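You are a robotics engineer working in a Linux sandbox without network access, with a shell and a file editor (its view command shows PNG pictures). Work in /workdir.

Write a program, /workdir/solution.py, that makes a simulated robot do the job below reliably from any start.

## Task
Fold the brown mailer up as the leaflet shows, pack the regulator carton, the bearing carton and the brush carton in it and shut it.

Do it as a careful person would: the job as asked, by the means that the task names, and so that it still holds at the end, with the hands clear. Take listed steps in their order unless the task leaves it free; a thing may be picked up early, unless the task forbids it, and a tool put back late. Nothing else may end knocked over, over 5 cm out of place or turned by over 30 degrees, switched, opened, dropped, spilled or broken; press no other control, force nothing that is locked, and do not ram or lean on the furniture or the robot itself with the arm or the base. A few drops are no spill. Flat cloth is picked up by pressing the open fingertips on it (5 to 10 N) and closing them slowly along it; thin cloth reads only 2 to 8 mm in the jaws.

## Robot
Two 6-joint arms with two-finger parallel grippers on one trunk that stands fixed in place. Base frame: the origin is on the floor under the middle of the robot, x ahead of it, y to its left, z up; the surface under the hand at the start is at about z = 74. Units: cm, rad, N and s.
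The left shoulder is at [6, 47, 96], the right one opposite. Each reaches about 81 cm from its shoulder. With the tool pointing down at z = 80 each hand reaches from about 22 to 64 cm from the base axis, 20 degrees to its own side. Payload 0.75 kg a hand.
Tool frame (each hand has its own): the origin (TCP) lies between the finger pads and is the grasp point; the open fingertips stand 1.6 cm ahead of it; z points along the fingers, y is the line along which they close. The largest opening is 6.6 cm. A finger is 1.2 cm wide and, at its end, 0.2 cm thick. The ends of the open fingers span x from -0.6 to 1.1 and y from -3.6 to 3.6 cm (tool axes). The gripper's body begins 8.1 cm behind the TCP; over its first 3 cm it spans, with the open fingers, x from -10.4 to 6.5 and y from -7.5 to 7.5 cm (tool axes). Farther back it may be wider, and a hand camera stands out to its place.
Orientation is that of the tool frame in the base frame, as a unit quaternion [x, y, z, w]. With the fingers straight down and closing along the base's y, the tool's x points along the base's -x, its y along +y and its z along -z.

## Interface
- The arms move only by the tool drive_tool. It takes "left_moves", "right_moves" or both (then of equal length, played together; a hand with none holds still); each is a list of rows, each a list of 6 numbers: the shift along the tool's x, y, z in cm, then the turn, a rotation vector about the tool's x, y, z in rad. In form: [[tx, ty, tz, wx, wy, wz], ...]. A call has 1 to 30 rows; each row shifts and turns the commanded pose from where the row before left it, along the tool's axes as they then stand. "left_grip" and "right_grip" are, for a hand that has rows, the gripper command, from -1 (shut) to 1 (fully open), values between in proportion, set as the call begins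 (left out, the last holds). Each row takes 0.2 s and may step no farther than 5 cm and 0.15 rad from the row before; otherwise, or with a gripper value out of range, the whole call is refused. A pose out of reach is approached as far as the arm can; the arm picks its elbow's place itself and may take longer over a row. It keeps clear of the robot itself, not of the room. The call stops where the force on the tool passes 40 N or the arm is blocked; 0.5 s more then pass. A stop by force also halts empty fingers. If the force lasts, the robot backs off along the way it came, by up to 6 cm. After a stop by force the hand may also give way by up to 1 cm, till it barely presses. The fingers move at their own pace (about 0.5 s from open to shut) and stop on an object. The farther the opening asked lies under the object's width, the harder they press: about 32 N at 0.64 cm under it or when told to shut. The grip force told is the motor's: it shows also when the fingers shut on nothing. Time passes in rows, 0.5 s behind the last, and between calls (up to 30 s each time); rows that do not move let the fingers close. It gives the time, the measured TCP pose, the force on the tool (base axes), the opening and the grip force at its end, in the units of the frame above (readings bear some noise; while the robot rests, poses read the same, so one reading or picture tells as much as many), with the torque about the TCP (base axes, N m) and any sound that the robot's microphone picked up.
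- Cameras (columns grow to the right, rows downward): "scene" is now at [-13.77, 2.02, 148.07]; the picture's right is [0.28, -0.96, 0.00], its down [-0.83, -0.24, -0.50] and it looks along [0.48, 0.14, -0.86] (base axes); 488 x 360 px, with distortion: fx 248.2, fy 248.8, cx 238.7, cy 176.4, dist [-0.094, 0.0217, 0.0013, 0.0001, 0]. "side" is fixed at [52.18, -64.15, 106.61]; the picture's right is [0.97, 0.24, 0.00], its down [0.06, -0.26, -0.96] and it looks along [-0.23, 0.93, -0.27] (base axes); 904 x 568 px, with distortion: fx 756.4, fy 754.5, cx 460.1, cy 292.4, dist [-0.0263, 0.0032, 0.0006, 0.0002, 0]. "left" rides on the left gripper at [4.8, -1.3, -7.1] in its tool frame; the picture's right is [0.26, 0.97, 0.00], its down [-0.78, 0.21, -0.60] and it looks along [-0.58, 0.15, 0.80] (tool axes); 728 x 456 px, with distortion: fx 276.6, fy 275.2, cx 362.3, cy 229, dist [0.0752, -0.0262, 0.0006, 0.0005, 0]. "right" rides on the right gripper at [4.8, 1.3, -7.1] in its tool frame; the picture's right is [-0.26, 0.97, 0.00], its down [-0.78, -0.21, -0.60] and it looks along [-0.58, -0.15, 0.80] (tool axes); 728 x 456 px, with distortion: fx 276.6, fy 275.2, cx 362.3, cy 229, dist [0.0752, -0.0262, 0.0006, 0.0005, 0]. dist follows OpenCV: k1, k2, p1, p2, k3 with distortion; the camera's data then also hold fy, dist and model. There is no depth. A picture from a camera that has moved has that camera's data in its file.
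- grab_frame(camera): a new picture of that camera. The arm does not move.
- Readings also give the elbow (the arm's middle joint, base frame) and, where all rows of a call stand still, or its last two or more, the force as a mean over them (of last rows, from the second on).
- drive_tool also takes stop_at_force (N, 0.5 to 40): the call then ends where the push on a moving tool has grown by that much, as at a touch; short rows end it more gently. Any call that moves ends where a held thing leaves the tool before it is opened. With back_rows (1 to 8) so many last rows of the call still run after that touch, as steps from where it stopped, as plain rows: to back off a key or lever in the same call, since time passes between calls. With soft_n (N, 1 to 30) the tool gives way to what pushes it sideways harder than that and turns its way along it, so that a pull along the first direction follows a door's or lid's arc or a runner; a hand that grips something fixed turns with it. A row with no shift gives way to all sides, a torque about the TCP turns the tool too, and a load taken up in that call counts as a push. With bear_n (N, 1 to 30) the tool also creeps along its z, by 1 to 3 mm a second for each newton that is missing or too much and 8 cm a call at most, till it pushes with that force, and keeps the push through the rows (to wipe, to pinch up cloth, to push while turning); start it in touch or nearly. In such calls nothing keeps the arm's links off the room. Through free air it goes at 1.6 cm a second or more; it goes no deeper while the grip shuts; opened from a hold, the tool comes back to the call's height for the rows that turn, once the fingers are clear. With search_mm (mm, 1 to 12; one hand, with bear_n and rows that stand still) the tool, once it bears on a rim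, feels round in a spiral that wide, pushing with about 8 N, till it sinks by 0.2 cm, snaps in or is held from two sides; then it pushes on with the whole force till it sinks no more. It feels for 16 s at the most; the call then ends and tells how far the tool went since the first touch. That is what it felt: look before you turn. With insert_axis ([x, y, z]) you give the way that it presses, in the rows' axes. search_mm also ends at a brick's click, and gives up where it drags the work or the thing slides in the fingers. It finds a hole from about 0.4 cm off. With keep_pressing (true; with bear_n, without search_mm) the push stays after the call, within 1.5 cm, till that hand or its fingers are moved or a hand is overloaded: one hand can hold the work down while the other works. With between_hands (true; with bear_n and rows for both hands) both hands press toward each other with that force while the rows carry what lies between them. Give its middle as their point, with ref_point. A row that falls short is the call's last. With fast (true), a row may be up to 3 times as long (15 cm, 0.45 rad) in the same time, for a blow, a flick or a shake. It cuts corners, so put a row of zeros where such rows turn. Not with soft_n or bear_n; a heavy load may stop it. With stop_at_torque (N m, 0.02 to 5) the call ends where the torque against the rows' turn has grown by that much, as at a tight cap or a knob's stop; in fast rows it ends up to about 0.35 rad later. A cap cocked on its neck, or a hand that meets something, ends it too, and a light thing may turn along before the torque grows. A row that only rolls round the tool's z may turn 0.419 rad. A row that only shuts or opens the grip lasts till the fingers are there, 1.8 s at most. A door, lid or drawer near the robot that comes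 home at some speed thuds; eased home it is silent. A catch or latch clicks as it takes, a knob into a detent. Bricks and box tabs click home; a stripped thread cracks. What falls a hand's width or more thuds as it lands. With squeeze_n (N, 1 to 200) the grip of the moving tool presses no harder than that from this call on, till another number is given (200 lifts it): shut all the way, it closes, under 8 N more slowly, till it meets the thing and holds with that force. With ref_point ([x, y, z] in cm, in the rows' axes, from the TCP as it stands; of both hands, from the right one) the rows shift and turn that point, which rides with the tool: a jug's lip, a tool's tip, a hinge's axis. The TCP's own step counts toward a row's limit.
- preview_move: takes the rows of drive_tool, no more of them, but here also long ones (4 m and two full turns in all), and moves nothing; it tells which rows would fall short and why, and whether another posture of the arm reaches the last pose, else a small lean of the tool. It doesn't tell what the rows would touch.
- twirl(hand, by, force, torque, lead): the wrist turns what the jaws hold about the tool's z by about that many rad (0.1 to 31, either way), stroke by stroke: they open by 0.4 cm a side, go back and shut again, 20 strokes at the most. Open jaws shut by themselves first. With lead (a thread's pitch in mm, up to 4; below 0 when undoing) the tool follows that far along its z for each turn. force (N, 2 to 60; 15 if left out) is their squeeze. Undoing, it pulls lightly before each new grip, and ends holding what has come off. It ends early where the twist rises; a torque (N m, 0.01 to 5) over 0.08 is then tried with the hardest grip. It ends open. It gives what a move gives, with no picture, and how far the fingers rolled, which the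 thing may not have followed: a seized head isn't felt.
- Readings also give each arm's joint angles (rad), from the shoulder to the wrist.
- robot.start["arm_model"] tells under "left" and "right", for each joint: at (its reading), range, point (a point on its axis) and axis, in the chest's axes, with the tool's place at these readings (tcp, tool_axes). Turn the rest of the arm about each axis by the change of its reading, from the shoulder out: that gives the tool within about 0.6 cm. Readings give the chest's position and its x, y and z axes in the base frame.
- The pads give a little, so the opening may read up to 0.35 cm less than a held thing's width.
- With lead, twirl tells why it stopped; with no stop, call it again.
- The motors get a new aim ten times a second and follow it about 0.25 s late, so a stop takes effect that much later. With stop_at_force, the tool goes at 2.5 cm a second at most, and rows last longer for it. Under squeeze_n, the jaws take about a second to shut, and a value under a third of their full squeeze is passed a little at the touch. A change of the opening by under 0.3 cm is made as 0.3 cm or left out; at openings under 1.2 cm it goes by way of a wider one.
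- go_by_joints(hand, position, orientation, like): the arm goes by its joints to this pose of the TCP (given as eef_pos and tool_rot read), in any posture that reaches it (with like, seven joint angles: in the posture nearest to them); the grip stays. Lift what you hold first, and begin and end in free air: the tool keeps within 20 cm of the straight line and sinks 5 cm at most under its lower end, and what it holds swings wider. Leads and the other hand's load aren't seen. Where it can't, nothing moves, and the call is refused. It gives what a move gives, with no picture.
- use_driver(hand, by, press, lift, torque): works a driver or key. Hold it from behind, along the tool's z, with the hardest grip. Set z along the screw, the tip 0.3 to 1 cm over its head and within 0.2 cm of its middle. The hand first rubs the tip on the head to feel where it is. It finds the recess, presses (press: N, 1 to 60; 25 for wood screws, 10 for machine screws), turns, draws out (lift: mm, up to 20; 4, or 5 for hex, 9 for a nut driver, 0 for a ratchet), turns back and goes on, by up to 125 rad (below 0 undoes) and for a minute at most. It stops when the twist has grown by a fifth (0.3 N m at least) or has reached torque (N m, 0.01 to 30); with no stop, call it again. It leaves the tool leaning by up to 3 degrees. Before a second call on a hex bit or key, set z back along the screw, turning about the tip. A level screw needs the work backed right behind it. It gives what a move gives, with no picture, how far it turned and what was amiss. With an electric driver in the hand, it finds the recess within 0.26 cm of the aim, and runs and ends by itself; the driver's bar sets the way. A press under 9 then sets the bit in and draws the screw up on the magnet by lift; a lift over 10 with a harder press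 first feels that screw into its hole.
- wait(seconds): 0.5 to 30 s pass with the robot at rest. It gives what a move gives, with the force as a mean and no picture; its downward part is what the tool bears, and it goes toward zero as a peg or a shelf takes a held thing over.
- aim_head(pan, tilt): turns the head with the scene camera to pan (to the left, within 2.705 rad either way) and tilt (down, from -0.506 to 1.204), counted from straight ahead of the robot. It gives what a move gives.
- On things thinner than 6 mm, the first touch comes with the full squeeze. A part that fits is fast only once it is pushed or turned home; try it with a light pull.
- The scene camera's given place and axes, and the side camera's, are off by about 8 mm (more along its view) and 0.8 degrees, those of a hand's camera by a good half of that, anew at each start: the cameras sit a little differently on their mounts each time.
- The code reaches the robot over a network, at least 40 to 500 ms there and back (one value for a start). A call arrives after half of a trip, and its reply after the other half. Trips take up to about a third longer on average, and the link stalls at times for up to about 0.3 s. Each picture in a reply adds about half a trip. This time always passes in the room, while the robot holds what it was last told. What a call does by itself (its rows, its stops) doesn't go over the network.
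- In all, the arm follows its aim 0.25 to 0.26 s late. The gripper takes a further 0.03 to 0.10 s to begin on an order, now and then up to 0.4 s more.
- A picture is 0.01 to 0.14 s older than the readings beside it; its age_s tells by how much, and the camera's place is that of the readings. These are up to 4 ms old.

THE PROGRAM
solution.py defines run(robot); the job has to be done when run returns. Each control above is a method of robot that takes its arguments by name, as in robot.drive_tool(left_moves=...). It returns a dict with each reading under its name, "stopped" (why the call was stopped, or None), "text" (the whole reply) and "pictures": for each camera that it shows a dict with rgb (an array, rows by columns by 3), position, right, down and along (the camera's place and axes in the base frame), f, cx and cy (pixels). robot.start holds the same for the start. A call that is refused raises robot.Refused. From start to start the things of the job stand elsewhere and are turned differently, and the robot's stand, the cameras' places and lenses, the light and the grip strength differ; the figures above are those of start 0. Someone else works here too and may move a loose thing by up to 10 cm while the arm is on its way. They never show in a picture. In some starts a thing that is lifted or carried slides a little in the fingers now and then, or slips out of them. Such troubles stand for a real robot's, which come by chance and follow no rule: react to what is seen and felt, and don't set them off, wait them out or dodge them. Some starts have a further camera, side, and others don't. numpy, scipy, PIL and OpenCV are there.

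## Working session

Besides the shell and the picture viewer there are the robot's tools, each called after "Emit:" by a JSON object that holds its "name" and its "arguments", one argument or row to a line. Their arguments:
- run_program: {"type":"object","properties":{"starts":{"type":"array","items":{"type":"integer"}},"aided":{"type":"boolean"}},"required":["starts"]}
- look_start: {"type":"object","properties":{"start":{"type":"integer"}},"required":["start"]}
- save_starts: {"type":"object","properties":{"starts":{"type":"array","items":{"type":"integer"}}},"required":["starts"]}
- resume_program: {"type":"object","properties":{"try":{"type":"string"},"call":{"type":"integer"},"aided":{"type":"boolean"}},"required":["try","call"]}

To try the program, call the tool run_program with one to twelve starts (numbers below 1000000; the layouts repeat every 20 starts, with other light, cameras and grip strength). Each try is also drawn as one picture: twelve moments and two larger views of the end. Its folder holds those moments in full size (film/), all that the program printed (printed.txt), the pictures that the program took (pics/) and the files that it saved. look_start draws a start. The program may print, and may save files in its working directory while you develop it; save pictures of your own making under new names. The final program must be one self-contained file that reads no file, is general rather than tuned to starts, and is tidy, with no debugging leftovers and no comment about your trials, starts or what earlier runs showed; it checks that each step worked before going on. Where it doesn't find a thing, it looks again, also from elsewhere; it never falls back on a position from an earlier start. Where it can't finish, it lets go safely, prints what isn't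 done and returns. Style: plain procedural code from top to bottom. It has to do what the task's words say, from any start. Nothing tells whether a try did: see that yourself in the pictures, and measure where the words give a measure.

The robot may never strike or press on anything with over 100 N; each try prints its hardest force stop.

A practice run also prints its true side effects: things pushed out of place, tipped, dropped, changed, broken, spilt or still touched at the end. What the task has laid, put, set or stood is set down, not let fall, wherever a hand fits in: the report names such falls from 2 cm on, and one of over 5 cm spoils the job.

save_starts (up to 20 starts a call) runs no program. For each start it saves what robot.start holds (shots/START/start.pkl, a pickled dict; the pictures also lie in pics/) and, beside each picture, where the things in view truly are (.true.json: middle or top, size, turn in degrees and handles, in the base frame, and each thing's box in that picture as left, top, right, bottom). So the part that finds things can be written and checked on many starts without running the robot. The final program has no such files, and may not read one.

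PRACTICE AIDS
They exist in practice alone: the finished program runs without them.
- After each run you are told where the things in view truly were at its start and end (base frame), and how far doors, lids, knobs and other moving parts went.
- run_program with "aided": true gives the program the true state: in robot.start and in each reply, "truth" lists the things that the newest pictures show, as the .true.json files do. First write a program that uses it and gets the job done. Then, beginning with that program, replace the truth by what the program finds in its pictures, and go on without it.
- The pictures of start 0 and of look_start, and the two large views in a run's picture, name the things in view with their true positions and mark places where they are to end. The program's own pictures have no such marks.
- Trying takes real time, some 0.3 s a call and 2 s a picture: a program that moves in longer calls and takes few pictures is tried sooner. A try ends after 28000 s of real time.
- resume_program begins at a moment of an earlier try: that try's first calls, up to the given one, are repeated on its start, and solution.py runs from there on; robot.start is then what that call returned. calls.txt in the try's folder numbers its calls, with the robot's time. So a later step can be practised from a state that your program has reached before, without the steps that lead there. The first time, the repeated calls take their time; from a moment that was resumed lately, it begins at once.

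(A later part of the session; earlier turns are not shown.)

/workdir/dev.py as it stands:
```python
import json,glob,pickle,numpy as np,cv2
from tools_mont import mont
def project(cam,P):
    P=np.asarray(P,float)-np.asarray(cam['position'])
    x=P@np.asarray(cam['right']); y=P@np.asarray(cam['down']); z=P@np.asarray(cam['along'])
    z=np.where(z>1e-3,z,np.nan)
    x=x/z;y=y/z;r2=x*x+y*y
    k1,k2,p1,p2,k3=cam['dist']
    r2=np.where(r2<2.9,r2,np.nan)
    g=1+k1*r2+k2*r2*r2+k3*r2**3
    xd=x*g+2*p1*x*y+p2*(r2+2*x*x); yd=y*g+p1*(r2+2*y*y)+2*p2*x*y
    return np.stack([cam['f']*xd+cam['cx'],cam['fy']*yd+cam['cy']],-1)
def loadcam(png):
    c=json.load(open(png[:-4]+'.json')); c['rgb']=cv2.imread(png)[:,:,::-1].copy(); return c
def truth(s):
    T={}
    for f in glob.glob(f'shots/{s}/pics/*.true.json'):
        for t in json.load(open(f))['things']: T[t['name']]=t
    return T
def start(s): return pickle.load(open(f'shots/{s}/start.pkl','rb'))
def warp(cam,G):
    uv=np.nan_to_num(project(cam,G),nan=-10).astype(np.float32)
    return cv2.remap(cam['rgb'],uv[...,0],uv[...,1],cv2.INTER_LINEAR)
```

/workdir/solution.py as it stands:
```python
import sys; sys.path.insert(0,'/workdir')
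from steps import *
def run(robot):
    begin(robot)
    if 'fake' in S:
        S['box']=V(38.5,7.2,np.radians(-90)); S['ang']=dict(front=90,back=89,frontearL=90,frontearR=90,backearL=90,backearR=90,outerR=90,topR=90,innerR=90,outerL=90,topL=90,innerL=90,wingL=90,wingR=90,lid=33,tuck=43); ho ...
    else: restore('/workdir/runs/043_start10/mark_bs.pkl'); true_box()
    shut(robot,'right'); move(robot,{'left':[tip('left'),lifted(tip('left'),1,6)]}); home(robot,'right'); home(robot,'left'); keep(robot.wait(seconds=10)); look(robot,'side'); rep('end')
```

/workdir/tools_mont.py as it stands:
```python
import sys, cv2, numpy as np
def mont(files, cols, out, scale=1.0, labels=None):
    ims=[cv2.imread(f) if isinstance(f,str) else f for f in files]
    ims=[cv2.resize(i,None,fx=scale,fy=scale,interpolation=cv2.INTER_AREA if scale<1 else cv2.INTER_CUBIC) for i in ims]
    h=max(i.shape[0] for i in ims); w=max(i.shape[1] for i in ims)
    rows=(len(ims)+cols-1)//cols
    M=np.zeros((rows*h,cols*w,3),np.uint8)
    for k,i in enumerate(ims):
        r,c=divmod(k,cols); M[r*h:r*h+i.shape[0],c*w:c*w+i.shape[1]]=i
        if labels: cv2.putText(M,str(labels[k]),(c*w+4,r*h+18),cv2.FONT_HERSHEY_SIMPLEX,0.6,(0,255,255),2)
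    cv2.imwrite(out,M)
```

View /workdir/tmp/a.png

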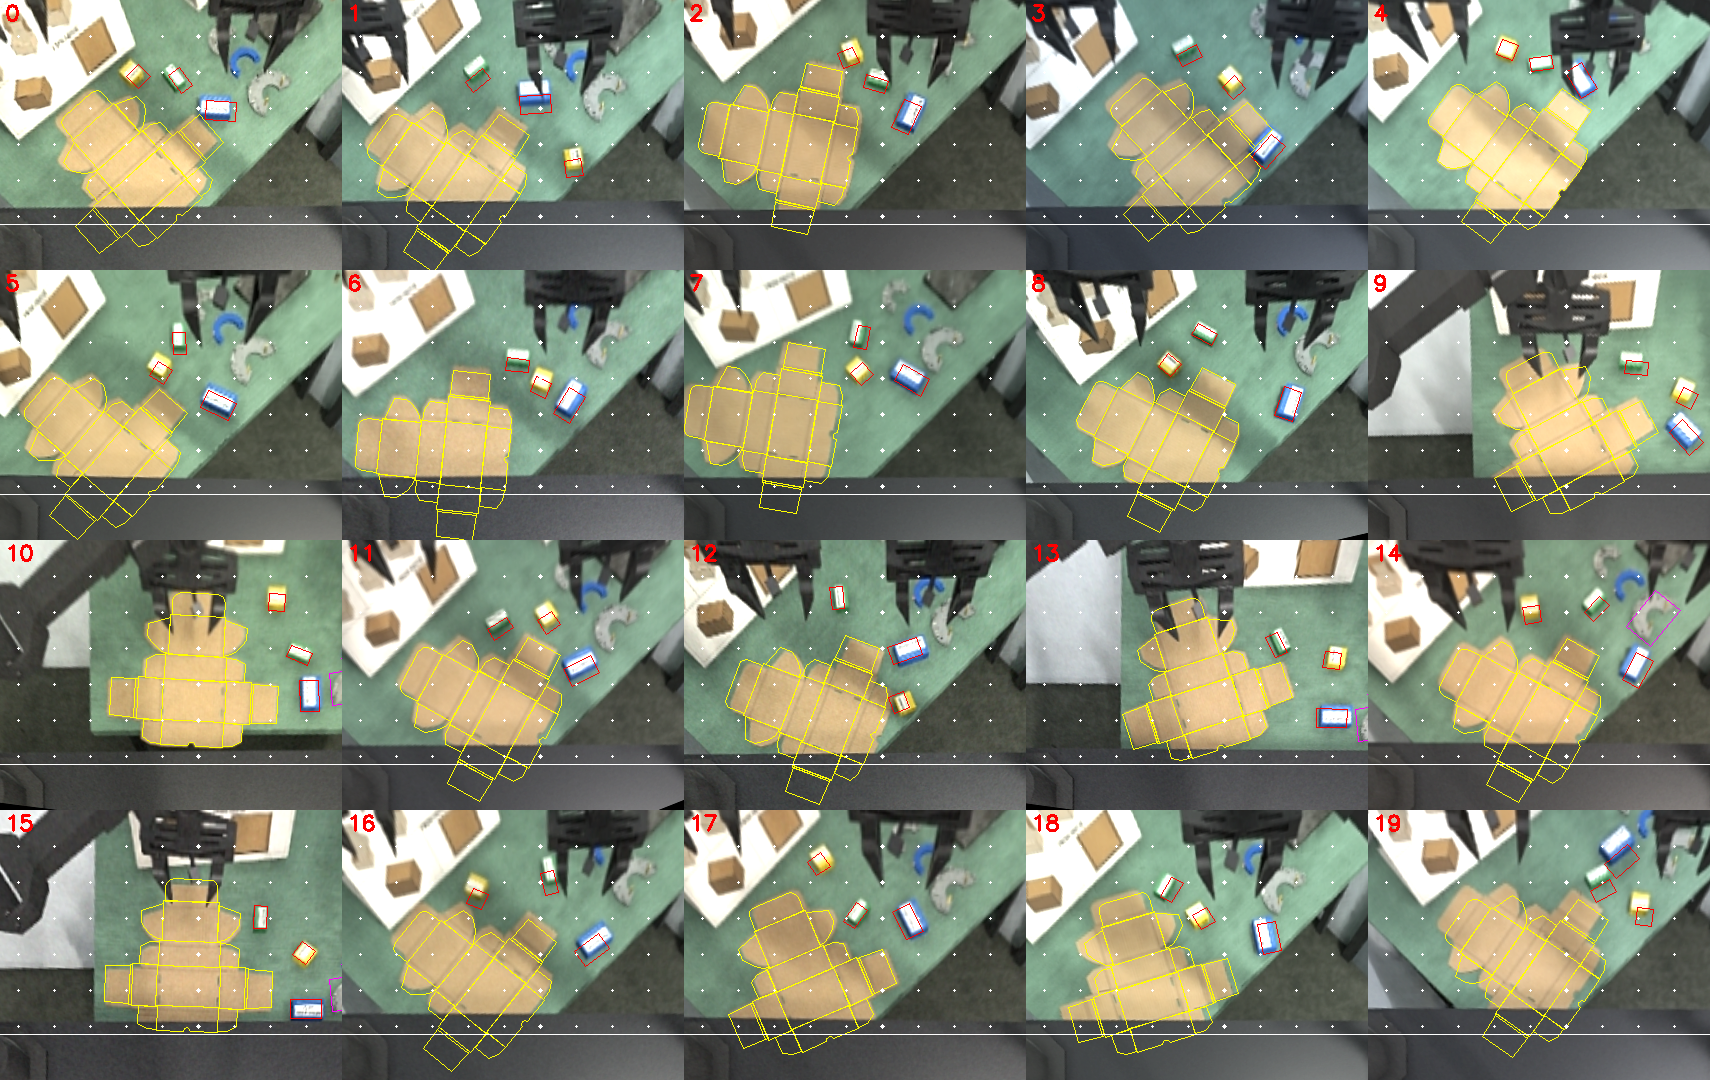

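```bash
cd /workdir && python - <<'E'
from dev import *
import collections
names=collections.Counter()
for s in range(20):
    for n,t in truth(s).items():
        if 'mailer' not in n: names[(n,tuple(t.get('size',())))]+=1
for k,v in sorted(names.items()): print(k,v)
ims=[cv2.imread(f'shots/{s}/pics/000_right.png') for s in (0,3,5,12,13,19)]
mont(ims,2,'tmp/a.png',scale=1.1)
print(json.load(open('shots/0/pics/000_right.json')))
E
ls runs/036_start10/pics | head -20; ls runs/036_start10/pics | wc -l; head -5 runs/036_start10/calls.txt | cut -c1-200; cat runs/036_start10/solution.py
```

```text
('bearing carton', (4.6, 4.6, 1.7)) 20
('brush carton', (6.2, 3.6, 1.6)) 20
('large heat sink', (13.0, 8.9, 2.8)) 4
('lead frame', (8.9, 6.4, 0.8)) 3
('regulator carton', (8.5, 5.2, 2.0)) 20
('small heat sink', (8.6, 5.8, 1.4)) 2
{'position': [29.43, -7.35, 109.41], 'right': [0.2534, 0.9672, -0.0167], 'down': [0.7827, -0.1949, 0.5912], 'along': [0.5685, -0.1629, -0.8064], 'f': 276.6, 'cx': 362.3, 'cy': 229.0, 'fy': 275.2, 'dist': [0.0752, -0.0262, 0.0006, 0.0005, 0], 'model': 'radial', 'age_s': 0.141}
000_left.json
000_left.png
000_right.json
000_right.png
000_scene.json
000_scene.png
000_side.json
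000_side.png
007_scene.json
007_scene.png
058_scene.json
058_scene.png
079_side.json
079_side.png
081_side.json
081_side.png
157_side.json
157_side.png
176_side.json
176_side.png
24
1 2.4 s drive_tool
2 5.7 s drive_tool
3 6.9 s drive_tool
4 8.1 s drive_tool
5 9.0 s drive_tool
import sys; sys.path.insert(0,'/workdir')
from steps import *
def run(robot):
    begin(robot)
    S['off']={'left':np.radians([0.3,-0.3,0.3,-0.4,-0.9,-0.6]),'right':np.radians([-1.5,0.7,-1,2.1,2.6,0.7])}
    S['aim']={h:q_now(h) for h in SIDE}
    S['box']=V(35.5,1.3,np.radians(-92.65))
    lift_back(robot); mark('b'); fetch(robot,V(38.5,7,np.radians(-90))); mark('c')
    overfold_back(robot); mark('d'); fold_front(robot); mark('f'); S['ang'].update(backearL=-33,backearR=-33,frontearL=-11,frontearR=-11,back=92)
    goto(robot,'left',at(V(-20,-6,14),tool('left',0,25,90)))
    push_ear(robot,'left',1); push_ear(robot,'left',-1); mark('e2')
    home(robot,'left'); hold_front(robot,'left'); let_go(robot,'right',8); mark('e3')
    push_ear(robot,'right',1); push_ear(robot,'right',-1); home(robot,'right'); look(robot,'side'); mark('e4')
    raise_side(robot,'right'); mark('s1'); right_back(robot,'right'); mark('rb')
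    roll_side(robot,'right'); look(robot,'side'); mark('s2')
```

View /workdir/tmp/a.png

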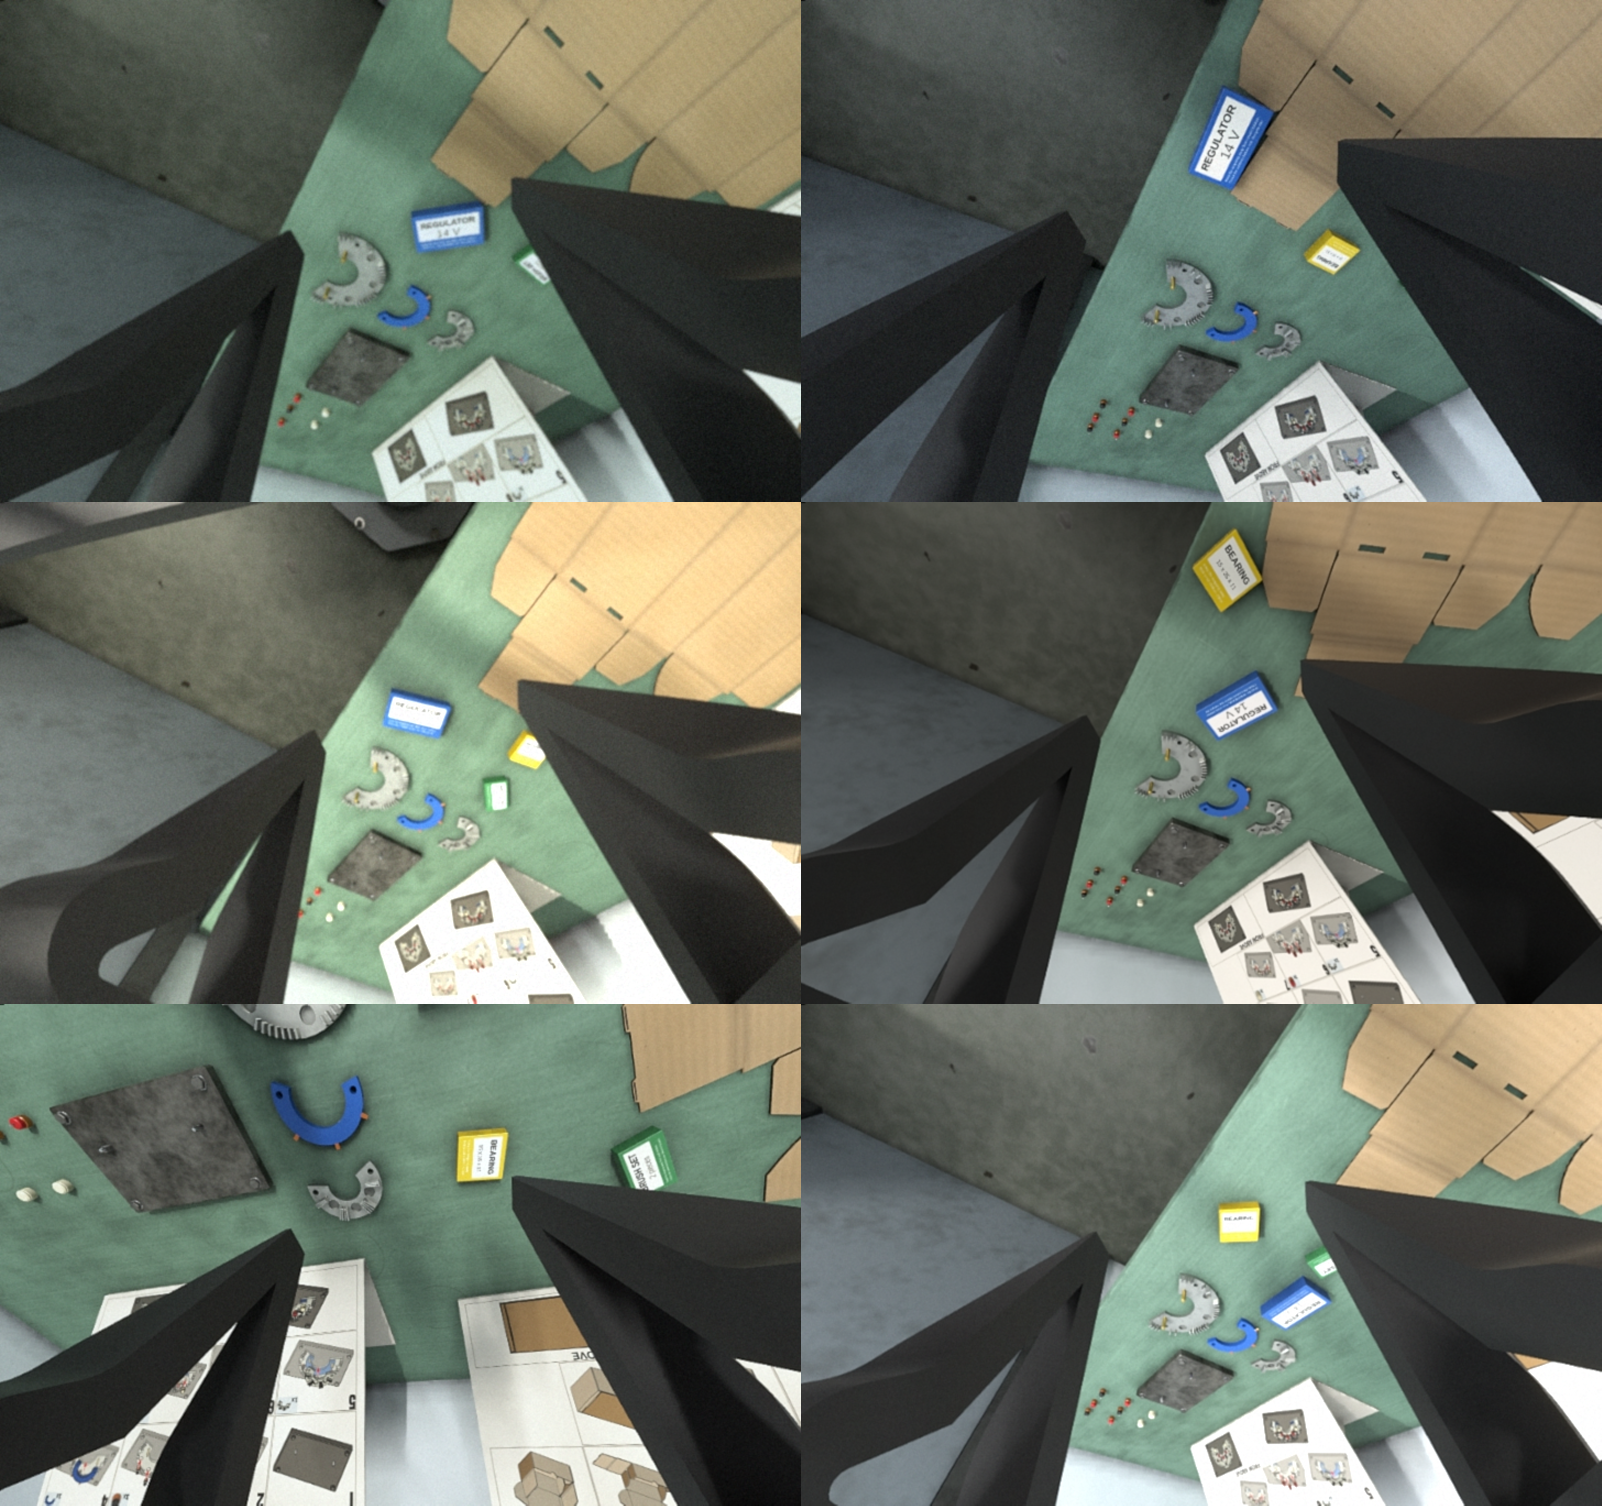

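```bash
cd /workdir && ls
```

```text
__pycache__
dev.py
dry.py
geo.py
kin.py
matplotlib_free.py
mot.py
mot0.py
pics
plan.py
runs
shots
show.py
solution.py
start0
steps.py
tmp
tools_mont.py
vis0.py
```

```bash
cd /workdir && cat kin.py geo.py mot.py
```

```text
import numpy as np
from scipy.spatial.transform import Rotation as Rot

SIDE = {'left': 1.0, 'right': -1.0}
UPPER, BEND, FORE, HAND = 30.594, 0.1974, 30.0, 19.97
Q_LOW = np.array([-3.05, -1.81, 0.035, -3.05, -1.83, -3.05])
Q_HIGH = np.array([3.05, 1.221, 3.10, 3.05, 2.19, 3.05])

def rx(a):
    c, s = np.cos(a), np.sin(a); return np.array([[1, 0, 0], [0, c, -s], [0, s, c]])
def ry(a):
    c, s = np.cos(a), np.sin(a); return np.array([[c, 0, s], [0, 1, 0], [-s, 0, c]])
def rz(a):
    c, s = np.cos(a), np.sin(a); return np.array([[c, -s, 0], [s, c, 0], [0, 0, 1]])
def shoulder(h): return np.array([6.0, 47.0 * SIDE[h], 96.0])
def fk(h, q, links=False):
    s = -SIDE[h]
    A = rz(s * q[0])
    e = shoulder(h) + A @ ry(q[1] + BEND) @ [0, 0, UPPER]
    F = A @ ry(q[1] + q[2])
    w = e + F[:, 2] * FORE
    R = F @ rz(s * q[3]) @ ry(q[4]) @ rz(s * q[5])
    if links: return e, w, w + R[:, 2] * HAND, R
    return w + R[:, 2] * HAND, R
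def ik(h, p, R, near=None):
    s = -SIDE[h]
    d = np.asarray(p) - R[:, 2] * HAND - shoulder(h)
    az = np.arctan2(d[1], d[0]); r = np.hypot(d[0], d[1]); L = np.hypot(r, d[2])
    if L > UPPER + FORE - 0.02: return None
    up = np.arctan2(r, d[2]) - np.arccos(np.clip((UPPER**2 + L*L - FORE**2) / (2*UPPER*L), -1, 1))
    fo = np.arctan2(r - UPPER*np.sin(up), d[2] - UPPER*np.cos(up))
    M = (rz(az) @ ry(fo)).T @ R
    b = np.arccos(np.clip(M[2, 2], -1, 1)); a = np.arctan2(M[1, 2], M[0, 2]); c = np.arctan2(M[2, 1], -M[2, 0])
    wrap = lambda x: (x + np.pi) % (2*np.pi) - np.pi
    c1 = np.array([s*az, up - BEND, fo - up + BEND, s*a, b, s*c])
    c2 = np.array([s*az, up - BEND, fo - up + BEND, s*wrap(a+np.pi), -b, s*wrap(c+np.pi)])
    if near is None: return c1
    return min((c1, c2), key=lambda q: np.abs(q - near).sum())
def joints(r, h): return np.array(r[h + '_joint angles'])[[0, 1, 3, 4, 5, 6]]
def pose(r, h): return np.array(r[h + '_eef_pos']), Rot.from_quat(r[h + '_tool_rot']).as_matrix()
def axes(h, q):
    s = -SIDE[h]
    A = rz(s * q[0]); F = A @ ry(q[1] + q[2]); G = F @ rz(s * q[3]); R = G @ ry(q[4])
    e, w, p, _ = fk(h, q, True)
    return np.array([[0, 0, s], A[:, 1], A[:, 1], s * F[:, 2], G[:, 1], s * R[:, 2]]), np.array([shoulder(h), shoulder(h), e, w, w, w])
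def jac(h, q, p):
    a, o = axes(h, q)
    return np.vstack([np.cross(a, p - o).T, a.T])
import numpy as np
from scipy.spatial.transform import Rotation as Rot
def sym(P): return [(u, v) for u, v in P] + [(-u, v) for u, v in P[::-1]]
PANELS = {'base': (None, (0, 0), (0, 1), sym([(8.82, -5.65), (8.82, 5.65)])),
 'front': ('base', (0, -5.65), (0, -1), sym([(8.5, -5.65), (8.5, -12.55), (1.05, -12.55), (0.7, -11.8), (0.1, -11.5)])),
 'back': ('base', (0, 5.65), (0, 1), sym([(8.5, 5.65), (8.5, 12.55)])),
 'lid': ('back', (0, 12.55), (0, 1), sym([(7.7, 12.55), (7.7, 23.51)])),
 'tuck': ('lid', (0, 23.51), (0, 1), sym([(7.26, 23.51), (7.26, 27.4), (7.08, 28.3), (6.6, 29.05), (5.9, 29.55), (5.0, 29.72)]))}
for s, n in ((1, 'R'), (-1, 'L')):
    m = lambda P, t=1: [(s * u, t * v) for u, v in P]
    for t, w in ((-1, 'front'), (1, 'back')):
        PANELS[w + 'ear' + n] = (w, (8.5 * s, 0), (s, 0), m([(8.5, 5.83), (13.8, 5.83), (13.8, 10.73), (11.35, 12.13), (8.5, 12.3)], t))
    PANELS['outer' + n] = ('base', (8.82 * s, 0), (s, 0), m([(8.82, -5.78), (15.72, -5.78), (15.72, 5.78), (8.82, 5.78)]))
    PANELS['top' + n] = ('outer' + n, (15.72 * s, 0), (s, 0), m([(15.72, -5.45), (16.4, -5.45), (16.4, 5.45), (15.72, 5.45)]))
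    PANELS['inner' + n] = ('top' + n, (16.4 * s, 0), (s, 0), m([(16.4, -5.4), (23.18, -5.1), (23.18, 5.1), (16.4, 5.4)]))
    PANELS['wing' + n] = ('lid', (7.7 * s, 0), (s, 0), m([(7.7, 12.7), (9.62, 13.23), (11.24, 14.37), (12.63, 15.88), (13.72, 17.49), (13.71, 20.69), (7.7, 22.8)]))
def fold(name, ang):
    if name == 'base': return np.eye(3), np.zeros(3)
    parent, at, out, _ = PANELS[name]
    R0, t0 = fold(parent, ang); at = np.array([*at, 0.15])
    R = Rot.from_rotvec(np.radians(ang.get(name, 0)) * np.array([out[1], -out[0], 0.])).as_matrix()
    return R0 @ R, R0 @ (at - R @ at) + t0
def corners(name, ang):
    R, t = fold(name, ang); P = np.array(PANELS[name][3], float)
    return np.c_[P, np.full(len(P), 0.15)] @ R.T + t
import numpy as np, pickle, re
from kin import *
S = {}
STIFF = np.array([80., 280., 300., 40., 130., 20.])
SLACK = np.array([0.002, 0.010, 0.009, 0.005, 0.006, 0.004])
TABLE = 74.0
UP = np.array([0, 0, 1.])
OTHER = {'left': 'right', 'right': 'left'}
def V(*a): return np.array(a, float)
def unit(v):
    v = np.asarray(v, float); return v / np.linalg.norm(v)
def cs(a): return np.cos(np.radians(a)), np.sin(np.radians(a))
def turn(axis, a): return Rot.from_rotvec(np.radians(a) * unit(axis)).as_matrix()
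def note(*a):
    if 'fake' in S: return
    print(*[np.round(x, 2) if isinstance(x, (np.ndarray, float)) else x for x in a], file=S['file'], flush=True)
def keep(r):
    S['calls'] += 1
    if 'left_eef_pos' in r: S['r'] = {k: v for k, v in r.items() if k != 'pictures'}
    if 'truth' in r: S['T'].update({t['name'].replace('brown mailer', '').strip(): t for t in r['truth']})
    return r
def mark(name):
    S["stage"] = "after " + name
    if 'fake' in S: return
    note('MARK', name, S['calls'], 't', S['r']['time'])
    pickle.dump({k: v for k, v in S.items() if k != 'file'}, open(f'mark_{name}.pkl', 'wb'))
def restore(path):
    S.update(pickle.load(open(path, 'rb'))); S['file'] = open('log.txt', 'w')
def snap(tag):
    if 'fake' in S: S['fake'].check(tag)
    if 'fake' in S and tag in S['fake'].want: S['fake'].snap(tag)
def begin(robot):
    S.update(calls=-1, file=open('log.txt', 'w') if 'fake' not in S else None, T={}, ang={}, touching={}, moving=(), verbose=0); keep(robot.start)
    S['cmd'] = {h: pose(robot.start, h) for h in SIDE}
    S['off'] = {h: np.zeros(6) for h in SIDE}
    S['lead'] = {h: np.zeros(6) for h in SIDE}
    S['aim'] = {h: q_now(h) for h in SIDE}
    S['push'] = {h: np.zeros(3) for h in SIDE}
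def q_now(h):
    q = joints(S['r'], h); p = fk(h, q)[0]
    return q + np.linalg.pinv(jac(h, q, p)[:3], 0.05) @ (S['r'][h + '_eef_pos'] - p) + S['off'][h]
def tip_of(h, q):
    p, R = fk(h, q); return p + 1.6 * R[:, 2], R
def tip(h): return tip_of(h, q_now(h))
def aim(h): return (*tip_of(h, S['aim'][h]), S['push'][h])
def between(a, b, t):
    w = Rot.from_matrix(a[1].T @ b[1]).as_rotvec()
    fa, fb = [x[2] if len(x) > 2 else np.zeros(3) for x in (a, b)]
    return a[0] + (b[0] - a[0]) * t, a[1] @ Rot.from_rotvec(w * t).as_matrix(), fa + (fb - fa) * t
def steps(a, b, step, turn=0.105):
    fa, fb = [x[2] if len(x) > 2 else np.zeros(3) for x in (a, b)]
    return int(max(1, np.ceil(np.linalg.norm(b[0]-a[0]) / step + np.linalg.norm((fb - fa) * (1, 1, 0.5)) / 7), np.ceil(Rot.from_matrix(a[1].T @ b[1]).magnitude() / turn)))
def solve(h, t, near=None):
    q = ik(h, t[0] - 1.6 * t[1][:, 2], t[1], near)
    if q is None or (q - S['off'][h] < Q_LOW).any() or (q - S['off'][h] > Q_HIGH).any(): raise ValueError(f'{h} cannot reach {t[0].round(1)} {t[1][:,2].round(2)} {q}')
    return q
def move(robot, paths, grips={}, step=3.0, free=False, **opt):
    dense = {h: [aim(h)] for h in paths}
    for k in range(max(len(v) for v in paths.values())):
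        ends = {h: (dense[h][-1], v[min(k, len(v)-1)]) for h, v in paths.items()}
        n = max(steps(a, b, step) for a, b in ends.values())
        for h, (a, b) in ends.items():
            dense[h] += [between(a, b, (i+1)/n) for i in range(n)]
    plan = {}
    for h, v in dense.items():
        q, lead = S['aim'][h], S['lead'][h]; plan[h] = [(q, lead, S['cmd'][h], None)]
        for t in v[1:]:
            q2 = solve(h, t, q); lead = np.clip(lead + 4 * (q2 - q), -SLACK, SLACK); q = q2
            plan[h].append((q, lead, fk(h, q + lead - S['off'][h] + jac(h, q, t[0])[:3].T @ t[2] / 100 / STIFF), t[2]))
    for i0 in range(0, len(v) - 1, 30):
        args = dict(opt); S['rows'] = {}
        for h, v in plan.items():
            seg = [s[2] for s in v[i0:i0+31]]; S['rows'][h] = [s[0] for s in v[i0+1:i0+31]]
            args[h+'_moves'] = [[round(float(x), 5) for x in (*(a[1].T @ (b[0]-a[0])), *Rot.from_matrix(a[1].T @ b[1]).as_rotvec())] for a, b in zip(seg, seg[1:])]
            S['aim'][h], S['lead'][h], S['cmd'][h], S['push'][h] = v[i0 + len(seg) - 1]
            if h in grips: args[h+'_grip'] = grips[h]
        r = keep(robot.drive_tool(**args))
        extra = [l for l in r['text'].split('\n') if not re.match(r'stops so far|left_|right_|chest|head|time|(left|right) joints', l)]
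        for h in (paths if S['verbose'] or extra else []): note(S['calls'], h[0], 'aim', local(aim(h)[0]), 'err', (tip(h)[0] - aim(h)[0]) @ rz(S['box'][2]), 'F', (r[h+'_contact_force'] @ rz(S['box'][2])).round(0), 'w', r[h+'_grip_width'], *[e[:110] for e in extra])
        if r['stopped'] or 'short by' in r['text']:
            for h in SIDE:
                if h in paths or S['push'][h].any(): S['aim'][h], S['cmd'][h], S['lead'][h], S['push'][h] = q_now(h), pose(r, h), np.zeros(6), np.zeros(3)
            for h in paths:
                row = re.search(r'in row (\d+)', r['text'])
                if row and "row's line" in r['text']:
                    a, b = [s[2] for s in plan[h][i0 + int(row[1]) - 1:][:2]]
                    d = b[0] - a[0]
                    S['cmd'][h] = (a[0] + d * (d @ (pose(r, h)[0] - a[0])) / (d @ d + 1e-9), b[1])
            return False
    if free:
        for h in paths:
            S['cmd'][h] = between(S['cmd'][h], fk(h, q_now(h) - S['off'][h] + S['lead'][h]), 0.7)[:2]
    return True
def look(robot, c):
    return keep(robot.grab_frame(camera=c))['pictures'][c]
def local(p): return (p - V(*S['box'][:2], TABLE)) @ rz(S['box'][2])
def at(p, R, f=(0, 0, 0)):
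    B = rz(S['box'][2]); return V(*S['box'][:2], TABLE) + B @ p, B @ R, B @ f
def sign(h): return -SIDE[h]
def tool(h, yaw, tilt, roll=0):
    s = sign(h); (c, n), (ct, st) = cs(yaw), cs(tilt)
    z, x = -V(s * c * st, n * st, ct), V(s * n, -c, 0)
    return np.column_stack([x, np.cross(z, x), z]) @ rz(np.radians(-s * roll))
def swing(h, t):
    a, b = S['aim'][h], solve(h, t)
    return [tip_of(h, a + (b - a) * k) for k in np.linspace(0, 1, 2 + int(np.abs(b - a).max() / 0.11))[1:]]
def lifted(t, d, back=0): return t[0] + UP * d - t[1][:, 2] * back, t[1]
def feel(robot, h, force, shift=(0, 0, 0)):
    p, R = tip(h); S['aim'][h] = q_now(h); S['lead'][h] = np.zeros(6)
    return move(robot, {h: [(p + shift, R, np.asarray(force, float))]})
def rep(tag, *names):
    T = S['T']; m = T['']
    short = lambda n: ''.join(w[0] for w in n.split())
    note('   ', S['calls'], tag, m['centre'], m['yaw'], m['tilt'], ' '.join(f"{short(n)}={t['now']}" for n, t in T.items() if 'now' in t and abs(t['now']) > 0.25 and (not names or any(k in n for k in names))))
def true_box():
    if 'fake' in S: return
    T = S['T']; ax = T['right outer wall']['axis']; a, b = V(*T['right outer wall']['pivot']), V(*T['left outer wall']['pivot'])
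    yaw = np.arctan2(*(a - b)[1::-1]); S['box'] = V(*T['']['centre'][:2], np.radians(T['']['yaw']) if abs(np.degrees(yaw) - T['']['yaw']) > 0.7 else yaw)
```

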